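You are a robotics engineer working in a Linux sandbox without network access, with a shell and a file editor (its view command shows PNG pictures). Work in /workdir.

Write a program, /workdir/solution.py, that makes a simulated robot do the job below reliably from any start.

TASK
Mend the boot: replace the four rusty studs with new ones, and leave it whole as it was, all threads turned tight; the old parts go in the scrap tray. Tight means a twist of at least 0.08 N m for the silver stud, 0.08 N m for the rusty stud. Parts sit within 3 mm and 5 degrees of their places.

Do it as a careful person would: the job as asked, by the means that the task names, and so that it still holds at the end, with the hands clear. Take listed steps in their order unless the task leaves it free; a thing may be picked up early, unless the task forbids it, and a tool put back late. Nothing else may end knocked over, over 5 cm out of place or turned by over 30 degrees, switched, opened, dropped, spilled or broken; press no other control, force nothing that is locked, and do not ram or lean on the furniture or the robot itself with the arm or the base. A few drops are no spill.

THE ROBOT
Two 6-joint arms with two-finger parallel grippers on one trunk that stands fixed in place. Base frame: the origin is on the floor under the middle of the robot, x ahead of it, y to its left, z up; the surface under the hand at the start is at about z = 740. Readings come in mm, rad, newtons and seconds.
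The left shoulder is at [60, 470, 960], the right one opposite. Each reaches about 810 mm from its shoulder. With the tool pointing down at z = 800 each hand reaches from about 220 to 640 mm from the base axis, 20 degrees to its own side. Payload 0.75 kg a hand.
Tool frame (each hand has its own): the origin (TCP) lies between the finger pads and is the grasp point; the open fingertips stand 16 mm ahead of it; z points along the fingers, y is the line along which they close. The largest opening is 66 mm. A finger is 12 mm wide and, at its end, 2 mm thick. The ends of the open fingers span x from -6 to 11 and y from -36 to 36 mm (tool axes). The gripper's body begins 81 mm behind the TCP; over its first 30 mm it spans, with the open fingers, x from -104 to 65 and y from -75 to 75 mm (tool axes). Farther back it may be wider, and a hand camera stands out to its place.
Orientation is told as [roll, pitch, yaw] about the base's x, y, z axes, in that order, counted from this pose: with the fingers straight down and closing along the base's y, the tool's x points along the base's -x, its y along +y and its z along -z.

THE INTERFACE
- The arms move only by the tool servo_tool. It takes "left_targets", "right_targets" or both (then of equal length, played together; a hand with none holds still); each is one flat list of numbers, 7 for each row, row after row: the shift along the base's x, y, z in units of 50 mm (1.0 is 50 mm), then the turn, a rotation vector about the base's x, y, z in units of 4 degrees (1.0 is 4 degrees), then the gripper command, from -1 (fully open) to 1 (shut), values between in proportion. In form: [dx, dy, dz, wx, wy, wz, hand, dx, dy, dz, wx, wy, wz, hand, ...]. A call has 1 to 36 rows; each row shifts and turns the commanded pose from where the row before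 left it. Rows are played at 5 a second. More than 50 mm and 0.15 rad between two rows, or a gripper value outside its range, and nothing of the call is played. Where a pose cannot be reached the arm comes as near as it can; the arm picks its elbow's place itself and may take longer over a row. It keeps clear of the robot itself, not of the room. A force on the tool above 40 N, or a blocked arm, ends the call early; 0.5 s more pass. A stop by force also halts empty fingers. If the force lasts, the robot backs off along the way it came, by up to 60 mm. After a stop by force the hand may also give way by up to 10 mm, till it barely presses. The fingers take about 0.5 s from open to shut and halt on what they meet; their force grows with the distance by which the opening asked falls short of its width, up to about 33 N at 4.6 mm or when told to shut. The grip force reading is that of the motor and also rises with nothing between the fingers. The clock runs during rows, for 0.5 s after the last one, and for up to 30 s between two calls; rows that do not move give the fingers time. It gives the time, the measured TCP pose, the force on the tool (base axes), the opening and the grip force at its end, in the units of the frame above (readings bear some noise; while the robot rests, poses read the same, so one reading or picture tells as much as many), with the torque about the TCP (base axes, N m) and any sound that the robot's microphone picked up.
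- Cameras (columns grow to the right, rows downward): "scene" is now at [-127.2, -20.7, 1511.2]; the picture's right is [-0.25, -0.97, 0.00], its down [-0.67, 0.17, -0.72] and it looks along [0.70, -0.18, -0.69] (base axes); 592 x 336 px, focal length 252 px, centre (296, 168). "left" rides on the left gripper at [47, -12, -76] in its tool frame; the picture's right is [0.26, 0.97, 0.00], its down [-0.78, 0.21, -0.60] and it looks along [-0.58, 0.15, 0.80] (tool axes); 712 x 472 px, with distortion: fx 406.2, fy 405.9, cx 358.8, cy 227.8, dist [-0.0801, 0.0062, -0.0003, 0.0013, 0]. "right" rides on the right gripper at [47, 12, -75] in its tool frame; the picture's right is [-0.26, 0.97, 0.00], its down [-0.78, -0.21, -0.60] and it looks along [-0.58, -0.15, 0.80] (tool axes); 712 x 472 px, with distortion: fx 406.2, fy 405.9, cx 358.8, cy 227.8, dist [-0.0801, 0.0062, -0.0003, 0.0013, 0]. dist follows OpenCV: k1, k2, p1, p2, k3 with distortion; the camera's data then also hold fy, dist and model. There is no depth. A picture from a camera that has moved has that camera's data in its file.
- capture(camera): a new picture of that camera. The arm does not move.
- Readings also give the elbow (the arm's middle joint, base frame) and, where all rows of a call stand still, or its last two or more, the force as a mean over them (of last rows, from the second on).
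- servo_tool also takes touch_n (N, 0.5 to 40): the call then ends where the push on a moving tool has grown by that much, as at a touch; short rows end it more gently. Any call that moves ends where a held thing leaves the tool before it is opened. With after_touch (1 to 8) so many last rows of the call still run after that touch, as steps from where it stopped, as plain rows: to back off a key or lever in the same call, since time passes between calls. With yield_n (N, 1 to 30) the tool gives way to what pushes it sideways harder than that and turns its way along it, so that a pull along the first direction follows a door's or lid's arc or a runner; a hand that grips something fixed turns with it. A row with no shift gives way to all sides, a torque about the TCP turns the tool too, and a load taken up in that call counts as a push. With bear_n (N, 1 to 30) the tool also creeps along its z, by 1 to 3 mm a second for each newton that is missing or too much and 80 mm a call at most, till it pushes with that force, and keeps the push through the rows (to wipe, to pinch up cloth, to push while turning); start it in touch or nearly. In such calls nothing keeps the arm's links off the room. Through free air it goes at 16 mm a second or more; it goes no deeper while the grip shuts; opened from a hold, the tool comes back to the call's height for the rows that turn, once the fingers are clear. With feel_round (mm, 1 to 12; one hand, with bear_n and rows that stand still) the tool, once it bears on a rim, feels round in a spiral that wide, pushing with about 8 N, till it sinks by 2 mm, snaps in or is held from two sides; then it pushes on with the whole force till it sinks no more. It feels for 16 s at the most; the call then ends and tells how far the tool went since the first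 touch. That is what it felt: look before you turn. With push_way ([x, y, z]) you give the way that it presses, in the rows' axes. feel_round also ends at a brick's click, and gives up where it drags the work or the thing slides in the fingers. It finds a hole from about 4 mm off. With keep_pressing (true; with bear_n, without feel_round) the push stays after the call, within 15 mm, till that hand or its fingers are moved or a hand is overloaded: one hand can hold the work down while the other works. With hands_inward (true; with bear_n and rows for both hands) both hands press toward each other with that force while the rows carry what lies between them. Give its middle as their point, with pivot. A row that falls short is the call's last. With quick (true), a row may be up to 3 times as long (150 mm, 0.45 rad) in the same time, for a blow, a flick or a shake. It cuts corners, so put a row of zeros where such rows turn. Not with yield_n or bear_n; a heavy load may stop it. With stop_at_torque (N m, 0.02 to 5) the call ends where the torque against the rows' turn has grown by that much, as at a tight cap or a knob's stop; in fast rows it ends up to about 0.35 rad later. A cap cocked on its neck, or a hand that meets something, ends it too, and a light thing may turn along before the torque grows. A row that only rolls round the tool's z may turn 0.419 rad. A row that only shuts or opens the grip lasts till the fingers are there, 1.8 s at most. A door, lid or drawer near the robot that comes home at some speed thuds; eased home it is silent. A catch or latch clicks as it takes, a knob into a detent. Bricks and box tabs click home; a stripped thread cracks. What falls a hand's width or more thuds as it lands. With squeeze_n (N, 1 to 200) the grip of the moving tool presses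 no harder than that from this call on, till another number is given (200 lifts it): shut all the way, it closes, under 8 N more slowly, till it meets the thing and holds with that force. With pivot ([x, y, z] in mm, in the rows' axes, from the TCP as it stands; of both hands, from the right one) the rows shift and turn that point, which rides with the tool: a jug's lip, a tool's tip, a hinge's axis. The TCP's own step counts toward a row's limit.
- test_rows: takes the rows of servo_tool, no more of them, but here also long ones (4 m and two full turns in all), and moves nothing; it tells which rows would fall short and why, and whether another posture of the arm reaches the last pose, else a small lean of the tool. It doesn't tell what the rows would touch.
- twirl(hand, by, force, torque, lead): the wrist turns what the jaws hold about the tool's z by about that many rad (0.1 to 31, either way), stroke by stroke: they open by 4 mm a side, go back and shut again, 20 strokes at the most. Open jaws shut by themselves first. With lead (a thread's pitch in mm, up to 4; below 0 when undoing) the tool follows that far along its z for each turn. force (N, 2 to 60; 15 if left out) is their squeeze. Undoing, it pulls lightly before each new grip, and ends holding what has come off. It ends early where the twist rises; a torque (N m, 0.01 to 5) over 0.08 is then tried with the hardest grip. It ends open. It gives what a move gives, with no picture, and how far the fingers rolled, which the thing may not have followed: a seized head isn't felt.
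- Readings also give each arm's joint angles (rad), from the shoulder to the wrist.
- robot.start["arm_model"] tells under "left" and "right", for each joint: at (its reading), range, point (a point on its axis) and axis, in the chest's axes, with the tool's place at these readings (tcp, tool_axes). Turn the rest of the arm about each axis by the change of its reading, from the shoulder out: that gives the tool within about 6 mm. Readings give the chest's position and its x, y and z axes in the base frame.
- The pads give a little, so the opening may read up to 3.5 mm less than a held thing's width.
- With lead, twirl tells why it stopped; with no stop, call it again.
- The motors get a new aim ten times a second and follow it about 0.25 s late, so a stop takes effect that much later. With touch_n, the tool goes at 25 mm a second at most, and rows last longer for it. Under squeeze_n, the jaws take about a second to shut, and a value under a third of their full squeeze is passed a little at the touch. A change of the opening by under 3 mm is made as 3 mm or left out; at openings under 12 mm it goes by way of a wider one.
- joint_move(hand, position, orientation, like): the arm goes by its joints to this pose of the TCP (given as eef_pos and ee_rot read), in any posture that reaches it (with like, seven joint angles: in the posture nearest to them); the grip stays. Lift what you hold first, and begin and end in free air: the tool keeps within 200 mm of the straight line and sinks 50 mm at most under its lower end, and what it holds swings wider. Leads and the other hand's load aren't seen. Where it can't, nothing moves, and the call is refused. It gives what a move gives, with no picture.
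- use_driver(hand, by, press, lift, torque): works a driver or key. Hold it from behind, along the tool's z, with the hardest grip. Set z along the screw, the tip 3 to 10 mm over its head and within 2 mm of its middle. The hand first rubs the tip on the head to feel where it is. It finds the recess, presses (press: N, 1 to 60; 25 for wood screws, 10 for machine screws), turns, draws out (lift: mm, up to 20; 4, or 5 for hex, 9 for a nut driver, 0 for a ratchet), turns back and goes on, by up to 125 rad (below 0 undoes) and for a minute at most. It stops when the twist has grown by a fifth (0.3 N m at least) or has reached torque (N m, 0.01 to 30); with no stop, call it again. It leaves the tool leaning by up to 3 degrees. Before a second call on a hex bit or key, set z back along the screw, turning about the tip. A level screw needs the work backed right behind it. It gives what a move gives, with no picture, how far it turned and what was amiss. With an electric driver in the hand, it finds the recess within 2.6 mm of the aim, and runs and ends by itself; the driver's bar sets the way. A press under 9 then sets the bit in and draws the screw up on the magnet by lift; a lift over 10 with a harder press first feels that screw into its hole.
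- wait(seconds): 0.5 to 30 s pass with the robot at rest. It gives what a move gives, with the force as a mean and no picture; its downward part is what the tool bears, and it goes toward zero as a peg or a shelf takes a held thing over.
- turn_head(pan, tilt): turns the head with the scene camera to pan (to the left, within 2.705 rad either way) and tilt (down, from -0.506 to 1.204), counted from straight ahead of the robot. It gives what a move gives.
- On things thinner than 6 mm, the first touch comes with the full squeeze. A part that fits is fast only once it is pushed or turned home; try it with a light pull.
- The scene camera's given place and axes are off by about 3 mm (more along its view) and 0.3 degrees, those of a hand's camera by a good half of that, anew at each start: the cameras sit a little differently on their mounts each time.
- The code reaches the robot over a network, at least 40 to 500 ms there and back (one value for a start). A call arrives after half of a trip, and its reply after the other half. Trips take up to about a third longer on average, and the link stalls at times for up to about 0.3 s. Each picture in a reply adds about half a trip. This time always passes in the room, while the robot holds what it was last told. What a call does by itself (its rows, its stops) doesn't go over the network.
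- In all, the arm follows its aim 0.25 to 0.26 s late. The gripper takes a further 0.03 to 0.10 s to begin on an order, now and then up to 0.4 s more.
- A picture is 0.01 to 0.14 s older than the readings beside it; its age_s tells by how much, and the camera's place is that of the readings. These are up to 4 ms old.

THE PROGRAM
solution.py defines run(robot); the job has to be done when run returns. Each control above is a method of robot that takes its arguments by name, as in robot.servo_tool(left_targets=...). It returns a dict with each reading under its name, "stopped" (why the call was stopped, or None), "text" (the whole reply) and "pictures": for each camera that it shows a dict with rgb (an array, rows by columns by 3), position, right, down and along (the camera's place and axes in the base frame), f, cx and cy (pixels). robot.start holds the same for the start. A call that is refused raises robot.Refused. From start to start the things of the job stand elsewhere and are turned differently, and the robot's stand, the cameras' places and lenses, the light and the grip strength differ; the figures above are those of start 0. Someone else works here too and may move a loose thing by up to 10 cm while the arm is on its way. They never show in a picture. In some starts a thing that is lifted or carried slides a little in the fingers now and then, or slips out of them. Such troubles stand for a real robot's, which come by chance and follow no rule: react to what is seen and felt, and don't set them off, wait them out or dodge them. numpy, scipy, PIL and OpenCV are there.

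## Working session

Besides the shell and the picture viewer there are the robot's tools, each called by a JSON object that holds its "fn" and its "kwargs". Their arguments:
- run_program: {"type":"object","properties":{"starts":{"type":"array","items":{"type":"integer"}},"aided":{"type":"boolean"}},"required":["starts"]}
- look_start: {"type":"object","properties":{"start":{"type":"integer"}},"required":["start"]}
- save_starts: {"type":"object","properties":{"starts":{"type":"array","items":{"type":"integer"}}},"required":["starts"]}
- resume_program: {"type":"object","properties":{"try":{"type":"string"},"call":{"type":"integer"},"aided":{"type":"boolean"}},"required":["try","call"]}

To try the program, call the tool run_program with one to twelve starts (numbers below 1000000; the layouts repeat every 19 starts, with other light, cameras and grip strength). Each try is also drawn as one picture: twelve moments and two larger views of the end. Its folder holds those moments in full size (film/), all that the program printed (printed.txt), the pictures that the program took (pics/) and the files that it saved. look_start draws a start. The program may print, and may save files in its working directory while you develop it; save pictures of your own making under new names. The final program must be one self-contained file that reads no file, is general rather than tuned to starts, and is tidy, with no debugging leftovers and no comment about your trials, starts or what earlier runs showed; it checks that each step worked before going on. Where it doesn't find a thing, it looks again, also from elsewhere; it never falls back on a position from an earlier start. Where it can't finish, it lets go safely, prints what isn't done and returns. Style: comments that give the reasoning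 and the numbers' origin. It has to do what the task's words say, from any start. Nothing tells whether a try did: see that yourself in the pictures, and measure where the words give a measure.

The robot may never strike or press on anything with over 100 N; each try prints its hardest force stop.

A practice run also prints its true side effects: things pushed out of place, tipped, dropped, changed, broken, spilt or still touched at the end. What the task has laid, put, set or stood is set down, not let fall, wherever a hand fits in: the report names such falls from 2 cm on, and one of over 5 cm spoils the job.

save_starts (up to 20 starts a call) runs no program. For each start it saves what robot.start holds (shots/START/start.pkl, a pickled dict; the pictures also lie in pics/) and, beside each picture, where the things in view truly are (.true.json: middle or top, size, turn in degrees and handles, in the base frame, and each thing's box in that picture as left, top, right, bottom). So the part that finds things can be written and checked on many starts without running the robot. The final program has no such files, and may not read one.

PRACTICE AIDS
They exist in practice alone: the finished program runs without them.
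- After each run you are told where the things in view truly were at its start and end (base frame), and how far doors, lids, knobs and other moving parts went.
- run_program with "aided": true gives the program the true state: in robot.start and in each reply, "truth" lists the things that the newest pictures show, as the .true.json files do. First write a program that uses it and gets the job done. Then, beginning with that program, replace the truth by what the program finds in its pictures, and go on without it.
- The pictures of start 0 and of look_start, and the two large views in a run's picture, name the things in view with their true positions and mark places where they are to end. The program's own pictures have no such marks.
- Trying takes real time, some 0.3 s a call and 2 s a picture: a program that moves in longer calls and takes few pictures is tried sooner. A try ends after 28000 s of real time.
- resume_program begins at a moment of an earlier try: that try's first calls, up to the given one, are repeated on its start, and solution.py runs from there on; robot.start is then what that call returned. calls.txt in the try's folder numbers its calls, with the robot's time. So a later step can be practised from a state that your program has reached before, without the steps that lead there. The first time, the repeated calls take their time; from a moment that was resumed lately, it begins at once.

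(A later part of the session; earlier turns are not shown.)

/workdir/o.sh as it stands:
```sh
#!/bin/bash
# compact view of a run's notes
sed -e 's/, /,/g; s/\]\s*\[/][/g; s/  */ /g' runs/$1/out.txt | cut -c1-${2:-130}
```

```bash
cd /workdir && cp solution.py dev_032.py && cp final_031.py solution.py && cmp final.py final_031.py; wc solution.py; ls
```

```text
 1750 11275 89621 solution.py
a1.py
a10.py
a11.py
a2.py
a3.py
a4.py
a5.py
a6.py
a7.py
a8.py
a9.py
b1.py
b2.py
b3.py
b4.py
b5.py
b6.py
b7.py
b8.py
c1.py
c2.py
c3.py
c4.py
cal1.pkl
cal2.pkl
cal8.pkl
cr.py
cr2.py
cr3.py
crop.py
d1.py
d2.py
dev_032.py
ed.py
ends.py
f1.py
f2.py
f3.py
fin.py
final.py
final_031.py
fl.py
g1.py
g2.py
g3.py
g4.py
g5.py
g6.py
holes.pkl
kin0.py
lg.py
mk.sh
mont.py
o.sh
off.py
p
p_old2
p_old3
p_old4
pe.py
pe2.py
pics
pk.py
plot.py
pt.py
rc2.pkl
rc6.pkl
rc8.pkl
runs
seq.py
shots
sm.sh
solution.py
src
start0
top.txt
tq.py
tr.py
ts.py
ts2.py
v
w.sh
```

```bash
cd /workdir && cat sm.sh; cat w.sh; cat mk.sh; cat src/e15.py; ./sm.sh 032 | cut -c1-220 | head -120
```

```text
#!/bin/bash
# summary of a batch
for d in runs/$1_*; do echo "== ${d#runs/} picks $(grep -c '] pick' $d/out.txt) pecks $(grep -c '] peck' $d/out.txt) | $(tail -1 $d/out.txt | tr -dc '0-9,;')"; grep MISHAP $d/out.txt | cut -d' ' -f4- | cut -c1-70 | sort | uniq -c | tr -s ' '; done
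#!/bin/bash
# w.sh RUN from to [width] [exclude-regex]
./o.sh $1 ${4:-140} | awk -v a=$2 -v b=$3 '{n=substr($1,2)+0; if(n>0&&n>=a&&n<=b)print}' | grep -v -E "s\] (${5:-square|agrees})" | sed -E 's/^\[([0-9]+) [0-9]+s\]/\1/'
#!/bin/bash
cat p/*.py "$@" src/dev.py src/guard.py > solution.py && python -c "import solution"
LIMIT=5200
_send=Arm.send;DROPS=set();JOB=[]
_init=Job.__init__
def init2(s,r): _init(s,r);JOB.append(s)
Job.__init__=init2
def send2(arm,commands,**o):
    J=JOB[0]
    if arm.held and arm is J.right and len(commands)>8 and o.get('quick') and norm((J.boot.homes-arm.shoulder)[:,:2],axis=1).max()<612:
        key=(arm.held.kind,len(J.seats('rusty')))
        if key in (('rusty',3),('rusty',1),('new',2),('new',0)) and key not in DROPS:
            DROPS.add(key);u=np.random.default_rng(STATE['n']).uniform(.15,.6);k=int(len(commands)*(u if key[0]=='rusty' else 1.1-u))
            _send(arm,commands[:k],**o);H,arm.held=arm.held,None;arm.open(22);note('INJECT',key,arm.pose[:3,3]);arm.held=H;arm.shut()
    return _send(arm,commands,**o)
Arm.send=send2
== 032_start1003 picks 9 pecks 4 | 4,0;0;4,0,0
 1 stopped in row 10 (right hand): the held thing left the tool; the comm
== 032_start1004 picks 11 pecks 4 | 4,0;0;4,0,0
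 1 stopped in row 2 (right hand): the force on the tool passed its limit 
== 032_start1008 picks 16 pecks 4 | 4,0;0;4,0,0
 2 a new stud has slipped away
 2 a rusty stud has slipped away
== 032_start1010 picks 14 pecks 4 | 4,0;0;4,0,0
== 032_start1011 picks 12 pecks 3 | 3,0;1;4,0,0
 2 a new stud has slipped away
 2 a rusty stud has slipped away
 1 stopped in row 2 (right hand): the force on the tool passed its limit 
 1 stopped in row 3 (right hand): the force on the tool passed its limit 
== 032_start1015 picks 14 pecks 3 | 3,0;1;4,0,0
 2 a new stud has slipped away
 2 a rusty stud has slipped away
 1 stopped in row 2 (right hand): the force on the tool passed its limit 
== 032_start1017 picks 5 pecks 1 | 1,1;0;2,2,0
 1 a new stud has slipped away
 1 a rusty stud has slipped away
 2 stopped in row 1 (right hand): the force on the tool passed its limit 
 18 the fingers do not get hold of a stud's barrel
== 032_start1019 picks 17 pecks 4 | 4,0;0;4,0,0
 2 a new stud has slipped away
 2 a rusty stud has slipped away
 1 a stud is no longer where it was seen
== 032_start1023 picks 9 pecks 4 | 4,0;0;4,0,0
 1 stopped in row 2 (right hand): the force on the tool passed its limit 
```

```bash
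cd /workdir && wc -l p/*.py && cat p/80*.py
```

```text
  134 p/10_geometry.py
  205 p/20_vision.py
  220 p/30_arm.py
   75 p/35_room.py
   78 p/40_calib.py
  140 p/45_table.py
  101 p/50_boot.py
  226 p/55_thread.py
  117 p/60_find.py
  135 p/70_hand.py
  339 p/80_job.py
 1770 total
# ---------------------------------------------------------------------------- the job
# A new stud has to come into the right hand tip first. A grip can tip it by up to 80 degrees, so
# it is set down and taken again until it leans at 39 degrees. These are the grips still needed
# (more near the limits), by the angle between its axis and the fingers and by its tilt when let go.
GRIPS_HELD = np.radians([0, 48, 58, 98, 108, 145, 180]), [1, 1.2, 2, 2.4, 3, 3.4, 4]
GRIPS_LAID = (np.radians([0, 20, 37, 41, 50, 66, 84, 92, 104, 116, 126, 150, 174, 180]),
              [1.6, 1, 0, 0, 1, 1.4, 1, 1, 2.4, 2, 2, 3.4, 3, 3])
WAYS = np.arange(24) * TURN / 24
ROLLS = np.array([1.25, 0, -1.25])             # rolling the hand carries its camera round a place
SPARE_ROLLS = np.array([2.5, -2.5, 1.9, -1.9, 0.6, -0.6])
CLOSE, NEAR, WIDE = (150, 45), (190, 85), (280, 160)       # distance of the camera, and radius searched
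SURE, PLAIN = 0.53, 0.66                       # chance matches of an outline score less: from close by, from afar


class Job:
    """The boot is in the right arm's reach only, the new studs in the left's; they change hands on the table."""

    def __init__(self, robot):
        self.left, self.right = self.arms = Arm(robot, "left"), Arm(robot, "right")
        self.boot, self.tray, self.block = None, Tray(), Block()
        self.clues = {"new": [], "rusty": []}  # where loose studs were last seen, laid or lost
        self.misfit = False                    # the stud in the right hand would not go in as it is held
        self.by_left = False                   # the tray is beyond the right arm's reach
        self.untraced = 0                      # rusty studs that have been searched for in vain
        self.ready = self.inspected = False

    def boxes(self):
        if self.boot is None:
            return ANYTHING
        return TRUNK + self.boot.boxes() + self.tray.boxes() + self.block.boxes()

    def seats(self, kind):
        return [seat for seat in self.boot.seats if seat.kind == kind and not seat.tight]

    @property
    def astray(self):
        """How many rusty studs are neither on the boot nor in the tray."""
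        return 4 - len(self.seats("rusty")) - len(self.tray.contents)

    def park(self, arm):
        rest = frame(attitude(0, 0), arm.shoulder + [290, 0, 60])
        if norm((arm.pose - rest)[:3, 3]) > 40:
            travel(arm, rest, self.boxes(), rest=0)
        arm.in_step = False                    # a stop of the other arm changes this one's aim too

    def other(self, arm):
        return self.left if arm is self.right else self.right

    def use(self, arm):
        self.park(self.other(arm))
        return arm

    def find_tray(self, arm):
        self.tray.find(arm, [(x, y) for x in (540, 400, 660) for y in (0, -150, 150)], self.boxes())

    def set_up(self):
        self.boot = self.boot or Boot(self.use(self.right))
        boxes = self.boxes() + [box((550, 200), 0, 330, 400, Tray.RIM)]
        view = self.block.find(self.use(self.left), [(x, y) for x in (550, 400) for y in (180, 380, 0)], boxes)
        if len(plate_holes(view)) < 2:
            raise Trouble("the holes of the stud block were not found")
        views = calibrate(view, plate_holes, PLATE, boxes)[1]
        self.block.label[:] = 0
        self.block.update(views)
        if self.tray.update(views) < 0.8:
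            self.find_tray(self.left)
        # Each arm has made a map of its own; they differ by up to 30 mm, and the tray joins them.
        before = self.tray.place
        self.find_tray(self.use(self.right))
        step = (self.tray.place - before) * [1, 1, 0]
        if norm(step) < 45:
            self.left.shift, self.block.place = self.left.shift + step, self.block.place + step
        self.ready = True

    # ---- looking for loose studs
    def survey(self, arm, kind, place, distance, radius, rolls):
        def hidden(roll):
            pose = viewpoint(arm, target, distance, -0.2, roll)
            return pose is None or not in_sight(pose @ arm.mount, target, self.boxes())
        target, boxes = place + 10 * UP, self.boxes()
        if abs(place[1]) > 450 and norm((place - self.block.place)[:2]) > 200:
            boxes += ANYTHING                  # other things stand out there
        if distance == CLOSE[0]:
            rolls = sorted([*rolls, *rolls[1] + SPARE_ROLLS], key=hidden)[:3]
        rolls = sorted(rolls, key=lambda roll: -roll * arm.joints[5] * arm.sense[5])
        views = [view for roll in rolls if (view := look_at(arm, target, boxes, distance, -0.2, roll))]
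        self.tray.update(views)
        if arm is self.left:
            self.block.update(views)
        found = find_studs(views, kind, place, radius, self.boxes())
        scrap = [stud.carried(inverse(self.tray.pose)) for stud in found if kind == "rusty" and self.tray.holds(stud)]
        if len(scrap) >= len(self.tray.contents):
            self.tray.contents = scrap[:4 - len(self.seats("rusty"))]
        note("survey", arm.side, kind, place.round(), distance, [v.n for v in views], *[(s.centre.round().tolist(), round(np.degrees(angle_between(s.axis, UP))), round(float(s.score), 2)) for s in found])
        return found

    def nearer_arm(self, place):
        return self.left if place[1] > 60 or (place[1] > -40 and place[0] > 440) else self.right

    def sweep(self, last):
        """Places to search, with distance and radius: round the last one, all over the table, and
        then more closely, since a stud beside the tray or the block shows from one side only."""
        def by_distance(places):
            return sorted(places, key=lambda place: norm(place - last))
        wide = [(place, *WIDE) for place in [last] + by_distance(lattice((300, 680), (-680, 680), (TABLE, TABLE), 200))]
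        near = [(place, *NEAR) for place in by_distance(lattice((300, 700), (-400, 400), (TABLE, TABLE), 105))]
        return wide[:5] + near[:12] + wide[5:] + near[12:]

    def locate(self, kind):
        """Look closely at each clue, and sweep the table for more. Gives an arm and the studs that
        it sees there, the best first."""
        clues, followed = self.clues[kind], []
        sweep = self.sweep(np.r_[(clues[0] if clues else self.block.place)[:2], TABLE])
        for attempt in range(120):
            rolls = ROLLS + (0, 0.6, -0.6)[attempt % 3]
            if kind == "rusty" and not self.astray:
                clues.clear()
                raise Mishap("the missing rusty stud lies in the tray after all")
            if not (clues or sweep):
                break
            place, distance, radius = (clues.pop(0), *CLOSE) if clues else sweep.pop(0)
            arm = self.left if kind == "rusty" and self.by_left and attempt == 0 else self.nearer_arm(place)
            found = [stud for stud in self.survey(self.use(arm), kind, place, distance, radius, rolls)
                     if kind == "new" or not self.tray.holds(stud)]
            for stud in found:
                looks = sum(norm(stud.centre - other) < 20 for other in followed)
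                if stud is found[0] and (stud.score > SURE and distance == CLOSE[0] or stud.score > PLAIN and looks > 1):
                    return arm, found
                if stud.score > SURE or looks < 2:
                    clues.append(np.r_[stud.centre[:2], TABLE])
                    followed.append(stud.centre)
        if kind == "new":
            raise Trouble("a new stud was not found")
        self.untraced = self.astray            # the rest of the job can still be done
        raise Mishap("a rusty stud was not found")

    # ---- the steps
    def fetch(self, kind):
        arm, (stud, *others) = self.locate(kind)
        for seat in self.seats("empty"):
            if norm(stud.centre - seat.home) < 15 and angle_between(stud.axis, UP) < 0.15:
                return seat.just_caught(kind)  # it has stayed in the socket
        clues, place = self.clues[kind], np.r_[stud.centre[:2], SOLE if stud.centre[2] > SOLE else TABLE]
        clues[:] = [clue for clue in clues if all(norm((clue - seen.centre)[:2]) > 15 for seen in [stud] + others)]
        clues += [np.r_[other.centre[:2], TABLE] for other in others if other.score > SURE] + [place]
        wanted = self.seats("empty")[0].plan() if kind == "new" else None

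        def cost_of(axis):
            if kind == "rusty":
                return min(5 * abs(axis[1]), 1)
            if arm is self.right and angle_between(axis, wanted) < 0.7 * ASKEW:
                return 4 * angle_between(axis, wanted) - 1.2 - 0.3 * min(len(arm.tried), 8)
            return min(np.interp(angle_between(axis, -UP), *GRIPS_HELD) + 40 * axis[1] ** 2, 4.2)
        boxes = self.boxes() + [other.box() for other in others if other.score > SURE]
        plan = plan_pick(arm, stud, boxes, cost_of)
        self.misfit = False
        pick(arm, stud, plan, boxes)
        clues.pop()

    def hover(self, arm, plan, boxes):
        """Bring the held stud over its place, and make sure that the tray has not been moved meanwhile."""
        goal = plan[1]
        travel(arm, shifted(goal, 40 * way_out(goal)), boxes)
        if not self.tray.agrees(arm.look()):
            before = self.tray.place
            self.find_tray(arm)
            if norm((self.tray.place - before) * [1, 1, 60]) > 8:
                raise Mishap("the tray has been moved")
            travel(arm, shifted(goal, 40 * way_out(goal)), boxes)

    def last_grip_costs(self, place, boxes):
        """For each of the WAYS in which a new stud may lean here: how hard it is to take it tip first."""
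        seat, costs = self.seats("empty")[0], []
        for way in WAYS:
            attitudes = attitude(way, seat.tilt - RESTS[1]), attitude(way + np.pi, seat.tilt + RESTS[1])
            options = [(0, frame(axes, place + 9 * UP, GRIP), 27) for axes in attitudes]
            costs.append(min(cheapest(self.right, options, boxes)[0] / 3, 0.9))
        return np.mean([np.roll(costs, steps) for steps in range(-2, 3)], axis=0)      # it may roll a little

    def lay_down(self, arm):
        """Set the held stud on a free spot between the arms, turned so that the next grip is easy."""
        kind, plans = arm.held.kind, []
        taker = self.right if kind == "new" else self.other(arm)
        boxes = self.boxes() + [box(clue, 0, 25, 25, TABLE + 30) for clues in self.clues.values() for clue in clues]

        def crowding(place):
            around = clearance(place[None] + 200 * UP, [each[:5] + [TABLE + 200] for each in boxes])
            stretch = max(norm((place - taker.shoulder)[:2]) - 545, 0)
            return (max(80 - around, 0) / 50) ** 2 + stretch / 100 + abs(place[0] - 350) / 500
        for place in sorted(lattice((290, 380), (-50, 50), (TABLE, TABLE), 26), key=crowding)[:5]:
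            onward = self.last_grip_costs(place, boxes) if kind == "new" else 0 * WAYS

            def cost_of(axis):
                return np.interp(angle_between(axis, UP), *GRIPS_LAID) + onward[int(round(bearing(axis) / WAYS[1]))]
            plans.append(plan_put(arm, [(crowding(place), place)], boxes, cost_of))
        plan = min(plans, key=lambda each: each[0])
        if plan[0] >= BARRED:
            raise Trouble("there is no room to set a stud down")
        place = np.r_[carry(plan[1], arm.held.centre)[:2], TABLE]
        self.hover(arm, plan, boxes)
        put(arm, plan)
        self.clues[kind].insert(0, place)

    def scrap(self, arm):
        """Set the held rusty stud down in the tray, or pass it to the other arm if that is too far."""
        tray = self.tray
        if tray.seen_by is not arm:
            self.find_tray(arm)
        boxes = self.boxes() + [stud.carried(tray.pose).box() for stud in tray.contents]

        def crowding(own):
            near = [max(27 - norm((own - stud.centre)[:2]), 0) for stud in tray.contents]
            return 0.02 * abs(own[:2]).max() + 0.3 * sum(near)
        floor = lattice((-36, 36), (-36, 36), (tray.FLOOR - tray.RIM,) * 2, 15)
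        places = [(crowding(own), carry(tray.pose, own)) for own in floor]
        plan = plan_put(arm, places, boxes, lambda axis: 0.5 * abs(angle_between(axis, UP) - RESTS[1:]).min())
        self.by_left = arm is self.right and plan[0] > 5
        if self.by_left or plan[0] >= BARRED:
            return self.lay_down(arm)
        self.hover(arm, plan, boxes)
        put(arm, plan)
        self.count_scrap(arm)

    def count_scrap(self, arm):
        """A stud can hide behind the tray's near wall, so the other arm looks too if one is missing."""
        self.tray.contents = []
        for looker, rolls in ((arm, ROLLS), (arm, (2.0, 0.7, -0.7, -2.0)), (self.other(arm), ROLLS)):
            if self.astray:
                self.survey(self.use(looker), "rusty", np.r_[self.tray.place[:2], TABLE], *NEAR, rolls)
        self.untraced = min(self.untraced, self.astray)

    def step(self):
        """Do what the state of things calls for next; says whether there was anything to do."""
        arm = self.left if self.left.held else self.right
        if not self.ready:
            self.set_up()
        elif arm.held and arm.held.kind == "rusty":
            self.scrap(arm)
        elif arm.held:
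            seat = self.seats("empty")[0]
            askew = not arm.held.score or angle_between(arm.held.axis, seat.plan()) > 1.5 * ASKEW
            if arm is self.left or self.misfit or askew:
                self.lay_down(arm)
                if self.misfit:
                    self.boot.locate()
            else:
                self.misfit = True
                seat.start(self.boxes())
                seat.screw_home(self.boxes())
        elif self.seats("new"):
            self.boot.locate()
            self.seats("new")[0].screw_home(self.boxes())
        elif self.astray > self.untraced:
            self.fetch("rusty")
        elif self.seats("empty"):
            self.fetch("new")
        elif self.seats("rusty"):
            self.left.tried, self.right.tried = [], []
            self.find_tray(self.use(self.right))
            self.boot.locate()
            max(self.seats("rusty"), key=lambda seat: norm(seat.home - arm.shoulder)).unscrew(self.boxes())
        elif not self.inspected:
            self.inspect()
        else:
            return False
        return True

    def inspect(self):
        """A last look at tray and boot; a stud that does not show as seated is tried once more."""
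        self.count_scrap(self.use(self.nearer_arm(self.tray.place)))
        self.use(self.right)
        for seat, score in zip(self.boot.seats, self.boot.locate()):
            seat.tight = score > 0.5
        self.inspected = True

    def free(self, arm):
        """Let go of anything but a loose stud, and rise clear."""
        for seat in self.boot.seats if arm is self.right and arm.opening == 0 and arm.gap > 12 else []:
            # At the thread's start a stud may be loose and fall, or be fast and take the boot along.
            if seat.undone > THREAD_TURNS - 0.7 and norm(carry(arm.pose, GRIP) - seat.centre) < 15 and not seat.comes_off():
                seat.just_caught(seat.kind)
        if not arm.held and arm.opening < CLEAR_GAP - 5:
            arm.open(CLEAR_GAP)
        if clearance(carry(arm.pose, finger_points(arm.gap)), self.boxes()) < 25:
            arm.move(shifted(arm.pose, 35 * UP), 8)

    def recover(self, mishap):
        """Free the hands, and note where to look for what has fallen."""
        for arm in self.arms:
            self.free(arm)
        if isinstance(mishap, Dropped):
            under = [np.r_[mishap.place[:2], level] for level in (SOLE, TABLE)]
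            self.clues[mishap.kind][:0] = [place for place in under if distances(place, self.boxes()) < 20]
            if mishap.kind == "rusty":
                self.count_scrap(self.use(self.nearer_arm(self.tray.place)))

    def work(self):
        mishap, patience = None, 25
        for _ in range(150):                   # the job takes about 40 steps
            try:
                if mishap:
                    self.recover(mishap)
                mishap = None
                if not self.step():
                    return
            except Mishap as error:
                note("MISHAP", error)
                mishap, patience = error, patience - (3 if "force" in str(error) else 1)
                if patience < 0:
                    break
                print(f"Looking again: {error}.")
        raise Trouble("too much went wrong")

    def withdraw(self):
        """Set down what is still held, and take both hands away."""
        for arm in sorted(self.arms, key=lambda arm: arm.pose[2, 3]):
            with contextlib.suppress(Trouble, Mishap):
                self.free(arm)
                if arm.held:
                    self.lay_down(arm)
            with contextlib.suppress(Mishap):
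                self.park(arm)

    def report(self):
        if self.boot is None:
            return "No stud has been replaced."
        rusty, empty, loose = (len(self.seats(kind)) for kind in ("rusty", "empty", "new"))
        return (f"New studs tight: {4 - rusty - empty - loose}, not tight: {loose}; empty seats: {empty}; "
                f"rusty studs in the tray: {len(self.tray.contents)}, on the boot: {rusty}, elsewhere: {self.astray}.")


def run(robot):
    job = Job(robot)
    try:
        job.work()
    except (Trouble, robot.Refused) as trouble:
        print(f"Not finished: {trouble}.")
    job.withdraw()
    print(job.report())
```

```bash
cd /workdir && cat p/70*.py
```

```text
# ---------------------------------------------------------------------------- picking up and setting down
GRIP = np.array([3.35, 0.0, 12.5])     # where a stud is pinched: mid-pad, 3.5 mm short of the fingers' end
BARRED = 9.0                           # costs count in grips; a plan that costs this much is not tried
ASKEW = 0.1                            # how far a stud may lie off the wanted angle in the fingers


def hand_attitudes(azimuth, pitch_step):
    """Tool axes all round, with their cost: pitched as far as the table allows, and leaning sideways."""
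    return [(about_z(azimuth + yaw) @ turn([lean, 0, 0]) @ attitude(0, pitch), abs(lean) + 0.15 * pitch ** 2)
            for yaw in np.arange(48) * TURN / 48 for lean in (0, -0.2, 0.2, -0.4, 0.4)
            for pitch in np.arange(-0.66, 0.92, pitch_step)]


def cheapest(arm, options, boxes):
    """Of (cost, pose, opening) the best that the arm reaches, counting tight room as a cost too.

    Grips that have been tried cost a little more each time, so that none is repeated for ever."""
    best = (BARRED, None, None)
    for cost, pose, opening in sorted(options, key=lambda option: option[0]):
        if cost >= best[0]:
            break
        if arm.room(pose, bend=0.35) > 0 and arm.room(shifted(pose, 25 * UP), bend=0.3) > -0.1:
            joints, fingers = arm.joints_for(pose), carry(pose, finger_points(opening))
            beside = clearance(fingers + 12 * way_out(pose), boxes)    # walls are known to some 3 mm only
            cost += (np.interp(min(clearance(fingers, boxes), beside), [-4, 0, 1.5, 3, 6], [2 * BARRED, 3, 0.8, 0.15, 0])
                     + np.interp(beside, [2, 7], [0.6, 0])
                     + np.interp(clearance(carry(pose, BODY), boxes), [0, 10, 20], [2 * BARRED, 0.6, 0])
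                     + 4 * max(0.6 + KINK - joints[2], 0) + max(abs(joints[5]) - 2.6, 0)
                     + 0.3 * sum(norm((pose - other)[:3] / [1, 1, 1, 50]) < 0.6 for other in arm.tried))
            best = min(best, (cost, pose, opening), key=lambda option: option[0])
    return best


def way_out(pose):
    """The steepest way up that keeps a stud midway between the fingers."""
    return unit(UP - pose[2, 1] * pose[:3, 1])


def plan_pick(arm, stud, boxes, cost_of):
    """cost_of rates the stud's axis in the tool. Flat pads hold a stud any way round, so a grip
    that is not across the barrel will do to fetch one from a corner or from the edge of the reach."""
    surface, options = stud.surface() - stud.centre, []
    afloat = stud.surface()[:, 2].min() - TABLE
    afloat = afloat * (afloat < 4) * UP        # a stud on the table shows how high that lies in this arm's map
    for axes, cost in hand_attitudes(bearing(stud.axis), 0.06):
        own = surface @ axes
        weights = np.exp(np.outer([1, -1], own[:, 1]) / 0.7)          # the pads give by about that much
        touches = weights @ own / weights.sum(1, keepdims=True)
        middle = np.r_[touches[:, :2].mean(0), max(touches[:, 2].mean(), touches[:, 2].max() - 1)]
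        cost += cost_of(stud.axis @ axes) + 0.1 * norm(np.ptp(touches, axis=0)[::2])
        for shallower in (0, 1.5):
            pose = frame(axes, stud.centre - afloat, GRIP + shallower * UP - middle)
            options.append((cost + 0.5 * shallower, pose, np.ptp(own[:, 1]) + 9))
    cost, pose, opening = cheapest(arm, options, boxes)
    if cost >= BARRED:
        raise Mishap("a stud lies where the fingers cannot get at it")
    return cost, shifted(pose, afloat), opening


def pick(arm, stud, plan, boxes):
    _, goal, arm.opening = plan
    note("pick", arm.side, stud.kind, stud.centre, np.degrees(angle_between(stud.axis, UP)), stud.score, "cost", plan[0], "axis", stud.axis @ goal[:3, :3], "up", goal[2, :3], nearest_truth(stud.centre))
    travel(arm, shifted(goal, 42 * way_out(goal)), boxes + [stud.box()], rest=1)
    for _ in range(3):                         # a last look takes out what the readings are off by here
        arm.move(shifted(goal, 22 * way_out(goal)), 8, rest=2)
        view = arm.look()
        seen, score = spot(view, LOOSE[stud.kind], stud.centre, 12.0, stud.axis)
        step = view.on_level(view.pixels(seen), stud.centre[2])[0] - stud.centre
        note("  aim", step, score, in_sight(view.camera, stud.centre, boxes))
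        if score < 0.35:
            if in_sight(view.camera, stud.centre, boxes):
                raise Mishap("a stud is no longer where it was seen")
            break
        ray = unit(stud.centre - view.camera[:3, 3])
        step -= (ray[2] > -0.7) * ray * (ray @ step)                  # a flat look tells nothing along its line
        stud.centre, goal = stud.centre + step, shifted(goal, step)
        if norm(step) < 3:
            break
    arm.move(shifted(goal, 8 * way_out(goal)), 6)
    trim = arm.trim
    arm.move(goal, 3)
    miss = arm.settle(goal, 1.3)
    held = stud.carried(inverse(arm.pose))
    arm.tried.append(goal)
    # A stud that is pinched hard, or by the fingers' very end, can shoot away.
    if miss > 4 or held.centre[2] > FINGERTIP + 0.5 or arm.shut(15) < 12:
        note("  no grip", miss, arm.gap, held.centre, arm.push)
        arm.trim = trim
        arm.tried.append(goal)
        raise Mishap("the fingers did not get round a stud")
    note("  grip", miss, arm.gap, held.centre, arm.push)
    arm.held = held
    arm.move(shifted(arm.pose, 25 * way_out(goal)), 6, rest=2)
    check_grip(arm.look())


def check_grip(view):
    """Measure the held stud's pose in the tool; says whether it is seen to be held across its barrel."""
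    held, loose = view.arm.held, 1.0
    if abs(held.axis[1]) < 0.35 and view.gap < 18.0:                  # the pads have squared it up
        held, loose = Stud(held.kind, held.centre * [1, 0, 1], held.axis * [1, 0, 1]), 0.1
    patches, slack, play = [Patch(view, held.centre, in_hand=True)], np.array([1.5, 0.3, 1.5]), np.array([0.1, 0.1 * loose])
    guesses = [Stud(held.kind, held.centre, about_y(pitch) @ held.axis) for pitch in (0, -0.3, 0.3)]
    fits = [fit_stud(patches, fit_stud(patches, guess, slack, play, True), slack / 3, play / 3) for guess in guesses]
    best = max(fits, key=lambda fit: fit.score - 0.3 * angle_between(fit.axis, held.axis))
    ray = unit(best.centre - view.arm.mount[:3, 3])
    best.centre -= 0.75 * ray * (ray @ (best.centre - held.centre))    # one picture tells the distance only roughly
    note("  in hand", held.centre, held.axis, "->", best.centre, best.axis, best.score, view.gap, "tilt", np.degrees(angle_between(view.tool[:3, :3] @ best.axis, UP)), nearest_truth(carry(view.tool, GRIP)))
    view.arm.held = best if best.score > 0.4 else Stud(held.kind, held.centre, held.axis)
    return best.score > 0.4 and abs(best.axis[1]) < 0.15


def plan_put(arm, places, boxes, cost_of):
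    """cost_of rates the stud's axis as it will lie; places are (cost, point on the support)."""
    surface, options = arm.held.surface() - arm.held.centre, []
    for axes, cost in hand_attitudes(0, 0.03 if len(places) == 1 else 0.12):
        cost, height = cost + cost_of(axes @ arm.held.axis), -(surface @ axes[2]).min()
        options += [(cost + more, frame(axes, place + height * UP, arm.held.centre), arm.gap + 10)
                    for more, place in places]
    return cheapest(arm, options, boxes)


def put(arm, plan):
    """From above the planned pose: sink until the stud touches, then let go and rise."""
    _, goal, opening = plan
    arm.move(shifted(goal, 6 * way_out(goal)), 6)
    arm.feel(-14, 4.2)
    note("put", arm.side, "cost", plan[0], arm.held.carried(arm.pose).centre, np.degrees(angle_between(arm.held.carried(arm.pose).axis, UP)), (arm.pose - goal)[:3, 3], "up", goal[2, :3])
    arm.held = None
    gap = arm.shut(2)                          # pads that spring back at once can flick the stud away
    arm.open(gap + 3.5)
    arm.open(opening)
    arm.move(shifted(arm.pose, 30 * way_out(goal)), 6, rest=0, learn=0)
```

```bash
cd /workdir && cat p/30*.py p/35*.py
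```

```text
# ---------------------------------------------------------------------------- the arms
# Link lengths as robot.start["arm_model"] gives them; its third joint is a dummy.
UPPER_ARM, FOREARM, HAND = np.array([60.0, 0.0, 300.0]), 300.0, 199.7
SHOULDER = np.array([0, 1, 0, 0, 0, 0])        # the joint that lowers the whole arm
KINK = np.arctan2(UPPER_ARM[0], UPPER_ARM[2])


class Arm:
    """One arm, moved in true poses: its readings are corrected by what its camera has shown."""

    def __init__(self, robot, side):
        self.robot, self.side, self.reply = robot, side, robot.start
        model = robot.start["arm_model"][side]
        self.shoulder = np.round(np.add(model["point"][1], robot.start["chest position"]))
        self.low, self.high = np.delete(model["range"], 2, 0).T
        self.sense = np.array([1, 1, 1, 1, 1, 1] if side == "right" else [-1, 1, 1, -1, 1, -1])
        self.offsets, self.shift = np.zeros(6), np.zeros(3)     # true minus read: joints, place
        self.given_mount = inverse(self.read_pose()) @ self.camera_pose(robot.start["pictures"][side])
        self.mount = self.given_mount
        self.trim = np.zeros((2, 6))            # what lead() has lately missed, going back and forth
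        self.opening, self.held = FULL_GAP, None                # held: a loose stud, in the tool's axes
        self.tried = []                                         # grips taken for the present seat
        self.lose_step()

    # ---- kinematics
    def forward(self, joints):
        q = joints * self.sense
        upper = about_z(q[0]) @ about_y(q[1])
        fore = upper @ about_y(q[2])
        hand = fore @ about_z(q[3]) @ about_y(q[4]) @ about_z(q[5])
        return frame(hand, self.shoulder + upper @ UPPER_ARM + fore[:, 2] * FOREARM + hand[:, 2] * HAND)

    def backward(self, pose):
        """Joint angles for a pose, elbow up and wrist unflipped, whatever their limits."""
        wrist, upper = pose[:3, 3] - pose[:3, 2] * HAND - self.shoulder, norm(UPPER_ARM)
        bend = np.arccos(np.clip((wrist @ wrist - upper ** 2 - FOREARM ** 2) / (2 * upper * FOREARM), -1, 1))
        lean = np.arctan2(norm(wrist[:2]), wrist[2]) - np.arctan2(FOREARM * np.sin(bend), upper + FOREARM * np.cos(bend))
        rest = (about_z(bearing(wrist)) @ about_y(lean + bend)).T @ pose[:3, :3]
        return self.sense * [bearing(wrist), lean - KINK, bend + KINK, bearing(rest[:, 2]),
                             np.arccos(np.clip(rest[2, 2], -1, 1)), np.arctan2(rest[2, 1], -rest[2, 0])]

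    def true_pose(self, joints):
        return shifted(self.forward(joints + self.offsets), self.shift)

    def joints_for(self, pose):
        return self.backward(shifted(pose, -self.shift)) - self.offsets

    def room(self, pose, bend=0.55):
        """How far (rad) the pose is from the nearest limit; below 0 it is out of reach.

        With the elbow bent by less than `bend` the readings stray by up to 15 mm, and with a
        nearly straight wrist the two rolls swing about."""
        joints = self.joints_for(pose)
        return min((joints - self.low).min() - 0.03, (self.high - joints).min() - 0.03,
                   joints[2] - KINK - bend, joints[4] - 0.2)

    # ---- readings
    def reading(self, name):
        return np.asarray(self.reply[f"{self.side}_{name}"], float)

    def read_pose(self):
        return frame(Rotation.from_euler("xyz", self.reading("ee_rot")).as_matrix() @ DOWNWARD, self.reading("eef_pos"))

    @staticmethod
    def camera_pose(picture):
        axes = np.array([picture["right"], picture["down"], picture["along"]]).T
        return frame(turn(turn_vector(axes)), np.asarray(picture["position"], float))

    @property
    def joints(self):
        return self.backward(self.read_pose())

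    @property
    def pose(self):
        return self.true_pose(self.joints)

    @property
    def gap(self):
        return float(self.reading("finger_gap"))

    @property
    def push(self):
        """The upward force on the tool, good to 1 N: the shoulder's friction hardly shows in its torque."""
        lever = (self.reading("eef_pos") - self.shoulder) / 1000
        torque = np.cross(lever, self.reading("wrist_force")) + self.reading("wrist_torque")
        return torque @ np.cross(lever, UP) / (lever[:2] @ lever[:2])

    def look(self):
        picture = self.robot.capture(camera=self.side)["pictures"][self.side]
        return View(self, picture, self.backward(self.camera_pose(picture) @ inverse(self.given_mount)), self.gap)

    # ---- moving
    def lead(self, q, heading):
        """How far the command must lie beyond the angles q to bring the soft joints there.

        Sag and friction (mrad) were fitted to free moves; both grow with the weight on a joint."""
        fore = np.sin(q[1] + q[2])
        hand = fore * np.cos(q[4]) + np.cos(q[1] + q[2]) * np.sin(q[4]) * np.cos(q[3])
        shoulder, elbow = 0.5 * np.sin(q[1] + KINK) + 0.4 * fore + 0.1 * hand, 0.75 * fore + 0.25 * hand
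        sag = np.array([0, 28 * shoulder, 11 * elbow, -15 * fore * np.sin(q[3]) * np.sin(q[4]), 9 * hand, 0])
        friction = np.array([2.5, 21 * abs(shoulder), 7 * elbow, 2.5, 4, 2.5])
        return (friction * heading - sag) / 1000 + (self.trim * [1 - heading, 1 + heading]).mean(0)

    def lose_step(self):
        """At first and after any stop, the motors' aim is only known to be one that holds the arm still."""
        self.command, self.in_step = self.joints + self.lead(self.joints, np.zeros(6)), False

    def get_in_step(self):
        """Rows are steps from the commanded pose, and an error in it makes the hand wobble as it
        rolls. joint_move sets it outright."""
        if not self.in_step:
            command = np.clip(self.command, self.low + 0.15, self.high - [0.15, 0.02, 0.15, 0.15, 0.15, 0.15])
            pose = self.forward(command)
            with contextlib.suppress(self.robot.Refused):
                self.reply = self.robot.joint_move(
                    hand=self.side, position=pose[:3, 3].tolist(), like=np.insert(command, 2, 0).tolist(),
                    orientation=Rotation.from_matrix(pose[:3, :3] @ DOWNWARD).as_euler("xyz").tolist())
                self.command, self.in_step = command, True
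                if self.reply["stopped"]:
                    self.lose_step()

    def send(self, commands, **options):
        """Play commanded joint angles as rows of servo_tool; says whether stop_at_torque ended them."""
        rows, last, grip = [], self.forward(self.command), 1 - 2 * self.opening / FULL_GAP
        for command in commands:
            pose = self.forward(command)
            step, spin = (pose - last)[:3, 3], turn_vector(pose @ inverse(last))
            parts = int(max(norm(step) / 48, norm(spin) / 0.145) / (3 if options.get("quick") else 1)) + 1
            rows += [[*step / parts / 50, *np.degrees(spin) / parts / 4, grip]] * parts
            last = pose
        self.command = commands[-1]
        for first in range(0, len(rows), 36):
            targets = {f"{self.side}_targets": np.ravel(rows[first:first + 36]).tolist()}
            self.reply = self.robot.servo_tool(**targets, **options)
            stopped = self.reply["stopped"] or ("the arm fell short" if "out of reach" in self.reply["text"] else "")
            if stopped:
                self.lose_step()
            if self.held and (self.gap < 10 or "left the tool" in stopped):
                kind, self.held = self.held.kind, None
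                raise Dropped(kind, self.pose[:3, 3])
            if stopped:
                if "stop_at_torque" in options and "torque" in stopped:
                    return True
                raise Mishap(stopped)
        return False

    def follow(self, path, rest=1, learn=0.35, bear=0.0, **options):
        """Go through these joint angles, leading each command across its joint's friction band.

        `learn` is the share of the final miss that goes into the trim; 0 for moves in contact.
        With `bear` the hand bears down by about so many newtons on the way."""
        last, command, heading, commands = self.joints, self.command, SHOULDER * (bear > 0), []
        if bear:
            command = last + self.lead(last, heading)
        for joints in path:
            # Turning a joint back for less than the 1.5 mrad by which every move scatters only adds noise.
            moves = (abs(joints - last) > 0.0015) | ((joints - last) * heading > 0)
            heading, last = np.where(moves, np.sign(joints - last), heading), np.where(moves, joints, last)
            command = np.where(heading != 0, last + self.lead(last, heading), command)
            commands.append(command + SHOULDER * bear / 400)           # it gives by 1/400 rad a newton
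        stopped = self.send(commands[:-1] + [command] * (1 + rest), **options)
        note_lag(self, last, heading, learn and not stopped, path)
        if self.in_step:
            miss = learn * np.clip(last - self.joints, -0.015, 0.015)
            self.trim = np.clip(self.trim + miss * [heading < 0, heading > 0], -0.04, 0.04)
        return stopped

    def move(self, goal, speed=12.0, **options):
        """Go straight to the goal at `speed` mm a row at the most."""
        start = self.pose
        rows = max(norm((goal - start)[:3, 3]) / speed, norm(turn_vector(goal @ inverse(start))) / 0.1)
        return self.follow([self.joints_for(blend(start, goal, share)) for share in eased(rows)], **options)

    def swing(self, start, goal):
        """Joint angles from one pose to another, evenly in the joints and so never out of reach."""
        a, b = self.joints_for(start), self.joints_for(goal)
        return [a + (b - a) * share for share in eased(max(abs(b - a) / [0.08, 0.08, 0.11, 0.18, 0.18, 0.3]))]

    def settle(self, goal, within, tries=6):
        """Correct until the fingertips are at the goal; gives what is left of the miss.

        A correction scatters too and may spoil a fair result, so more is allowed with each."""
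        for attempt in range(tries + 1):
            miss = norm(carry(self.pose, FINGERTIP * UP) - carry(goal, FINGERTIP * UP))
            if miss < within * (1 + 0.2 * attempt) or attempt == tries or self.push > 10:
                return miss
            self.follow([self.joints_for(goal)], learn=0.5)

    def feel(self, way, force, step=2.0):
        """Go up (way > 0) or down by the shoulder alone; says whether that force was met on the way."""
        start, tip = self.joints, carry(self.pose, FINGERTIP * UP)
        heading, lever = -np.sign(way) * SHOULDER, norm((tip - self.shoulder)[:2])
        for far in np.arange(1, 3 + (abs(way) + 2 * force) // step) * step:    # the arm gives up to 2 mm a newton
            goal = start + heading * far / lever
            self.send([np.where(heading, goal + self.lead(goal, heading), self.command)] * 2)
            gone = carry(self.pose, FINGERTIP * UP) - tip
            note("  feel", far, gone, self.push, self.gap)
            if self.push * heading[1] > force:
                return True
            if gone[2] / way > 1:
                break
        return False

    def open(self, opening):
        """Move the fingers alone; a row that does only that lasts till they are there."""
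        self.opening = opening
        self.send([self.command])

    def shut(self, squeeze=200):
        self.opening = 0
        self.send([self.command], squeeze_n=squeeze)
        return self.gap


def eased(rows):
    """Shares of a way that is `rows` long at full speed, with a gentle start and end."""
    steps = np.r_[0.25, 0.6, np.ones(int(max(rows - 0.7, 0))), 0.6, 0.25] if rows > 0.5 else np.ones(2)
    return np.cumsum(steps) / steps.sum()


# ---------------------------------------------------------------------------- keeping clear
def box(centre, yaw, half_length, half_width, top):
    """An obstacle that stands on the table."""
    return [centre[0], centre[1], yaw, half_length, half_width, top]


def lattice(x, y, z, step=18):
    """Points at most `step` apart that fill these three ranges."""
    lines = (np.linspace(a, b, int((b - a) / step) + 2) if b > a else [float(a)] for a, b in (x, y, z))
    return np.array(list(itertools.product(*lines)))


# Crossbar, hand camera, the bracket opposite it, and the wrist; from the task and from pictures.
BODY = np.vstack([lattice((-25, 33), (-75, 75), (-110, -81), 30), lattice((30, 65), (-30, 30), (-100, -72), 30),
                  lattice((-104, -55), (-23, 23), (-130, -85), 30), lattice((-35, 35), (-35, 35), (-230, -130), 50)])


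def finger_points(gap):
    corners = np.array([finger_corners(back, side, gap) for side in (-1, 1) for back in (0, 5, 11, 18, 28, 40, 52, 66)])
    return np.vstack([corners.reshape(-1, 3), corners[:, :2].mean(1), corners[:, 2:].mean(1)])


def distances(points, boxes):
    """Each point's distance from the table or the nearest box; below 0 inside."""
    least = points[..., 2] - TABLE
    for x, y, yaw, half_length, half_width, top in boxes:
        own = (points - [x, y, top]) @ about_z(yaw)
        outside = np.array([abs(own[..., 0]) - half_length, abs(own[..., 1]) - half_width, own[..., 2]])
        least = np.minimum(least, norm(np.maximum(outside, 0), axis=0) + np.minimum(outside.max(0), 0))
    return least


def clearance(points, boxes):
    return distances(points, boxes).min(-1)


def travel(arm, goal, boxes, margin=25.0, rest=2):
    """Swing to the goal by the lowest way that keeps the margin, or what the two ends leave of it."""
    arm.get_in_step()
    start, hand = arm.pose, np.vstack([finger_points(max(arm.gap, arm.opening)), BODY])
    need = min(margin, *(clearance(carry(end, hand), boxes) - 2 for end in (start, goal)))
    for height in min(start[2, 3], goal[2, 3]) + np.arange(0, 300, 25):
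        ends = [shifted(end, max(height - end[2, 3], 0) * UP) for end in (start, goal)]
        stops = [start] + ends + [goal]
        path = [q for a, b in zip(stops, stops[1:]) if not np.allclose(a, b) for q in arm.swing(a, b)]
        if all(clearance(carry(arm.true_pose(q), hand), boxes) >= need for q in path):
            return arm.follow(path or [arm.joints], rest=rest, quick=True)
    raise Mishap("no free way for the arm")


def viewpoint(arm, target, distance, tilt=0.0, roll=0.0, side=0.0):
    """The tool pose whose camera looks at the target, tilted further where the reach needs it."""
    ray = unit([0, -0.4, 1]) if arm.held else UP       # shut fingers leave only the picture's top free
    for more in np.arange(0, 1.0, 0.1):
        outward = bearing(target - arm.shoulder)
        axes = turn(direction(np.pi / 2, outward) * side) @ attitude(outward, tilt + more, roll)
        pose = frame(axes, target, carry(arm.mount, distance * ray))
        if arm.room(pose, bend=0.7) > 0:
            return pose
    return None


def look_at(arm, target, boxes, distance, *angles):
    """A picture of the target, from farther off where the hand needs room; None if out of reach."""
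    hand = np.vstack([finger_points(FULL_GAP), BODY])
    for more in range(0, 200, 20):
        pose = viewpoint(arm, target, distance + more, *angles)
        if pose is not None and clearance(carry(pose, hand), boxes) > 0.15 * distance:
            travel(arm, pose, boxes)
            if not arm.held and arm.opening < FULL_GAP:
                arm.open(FULL_GAP)
            return arm.look()
    return None
```

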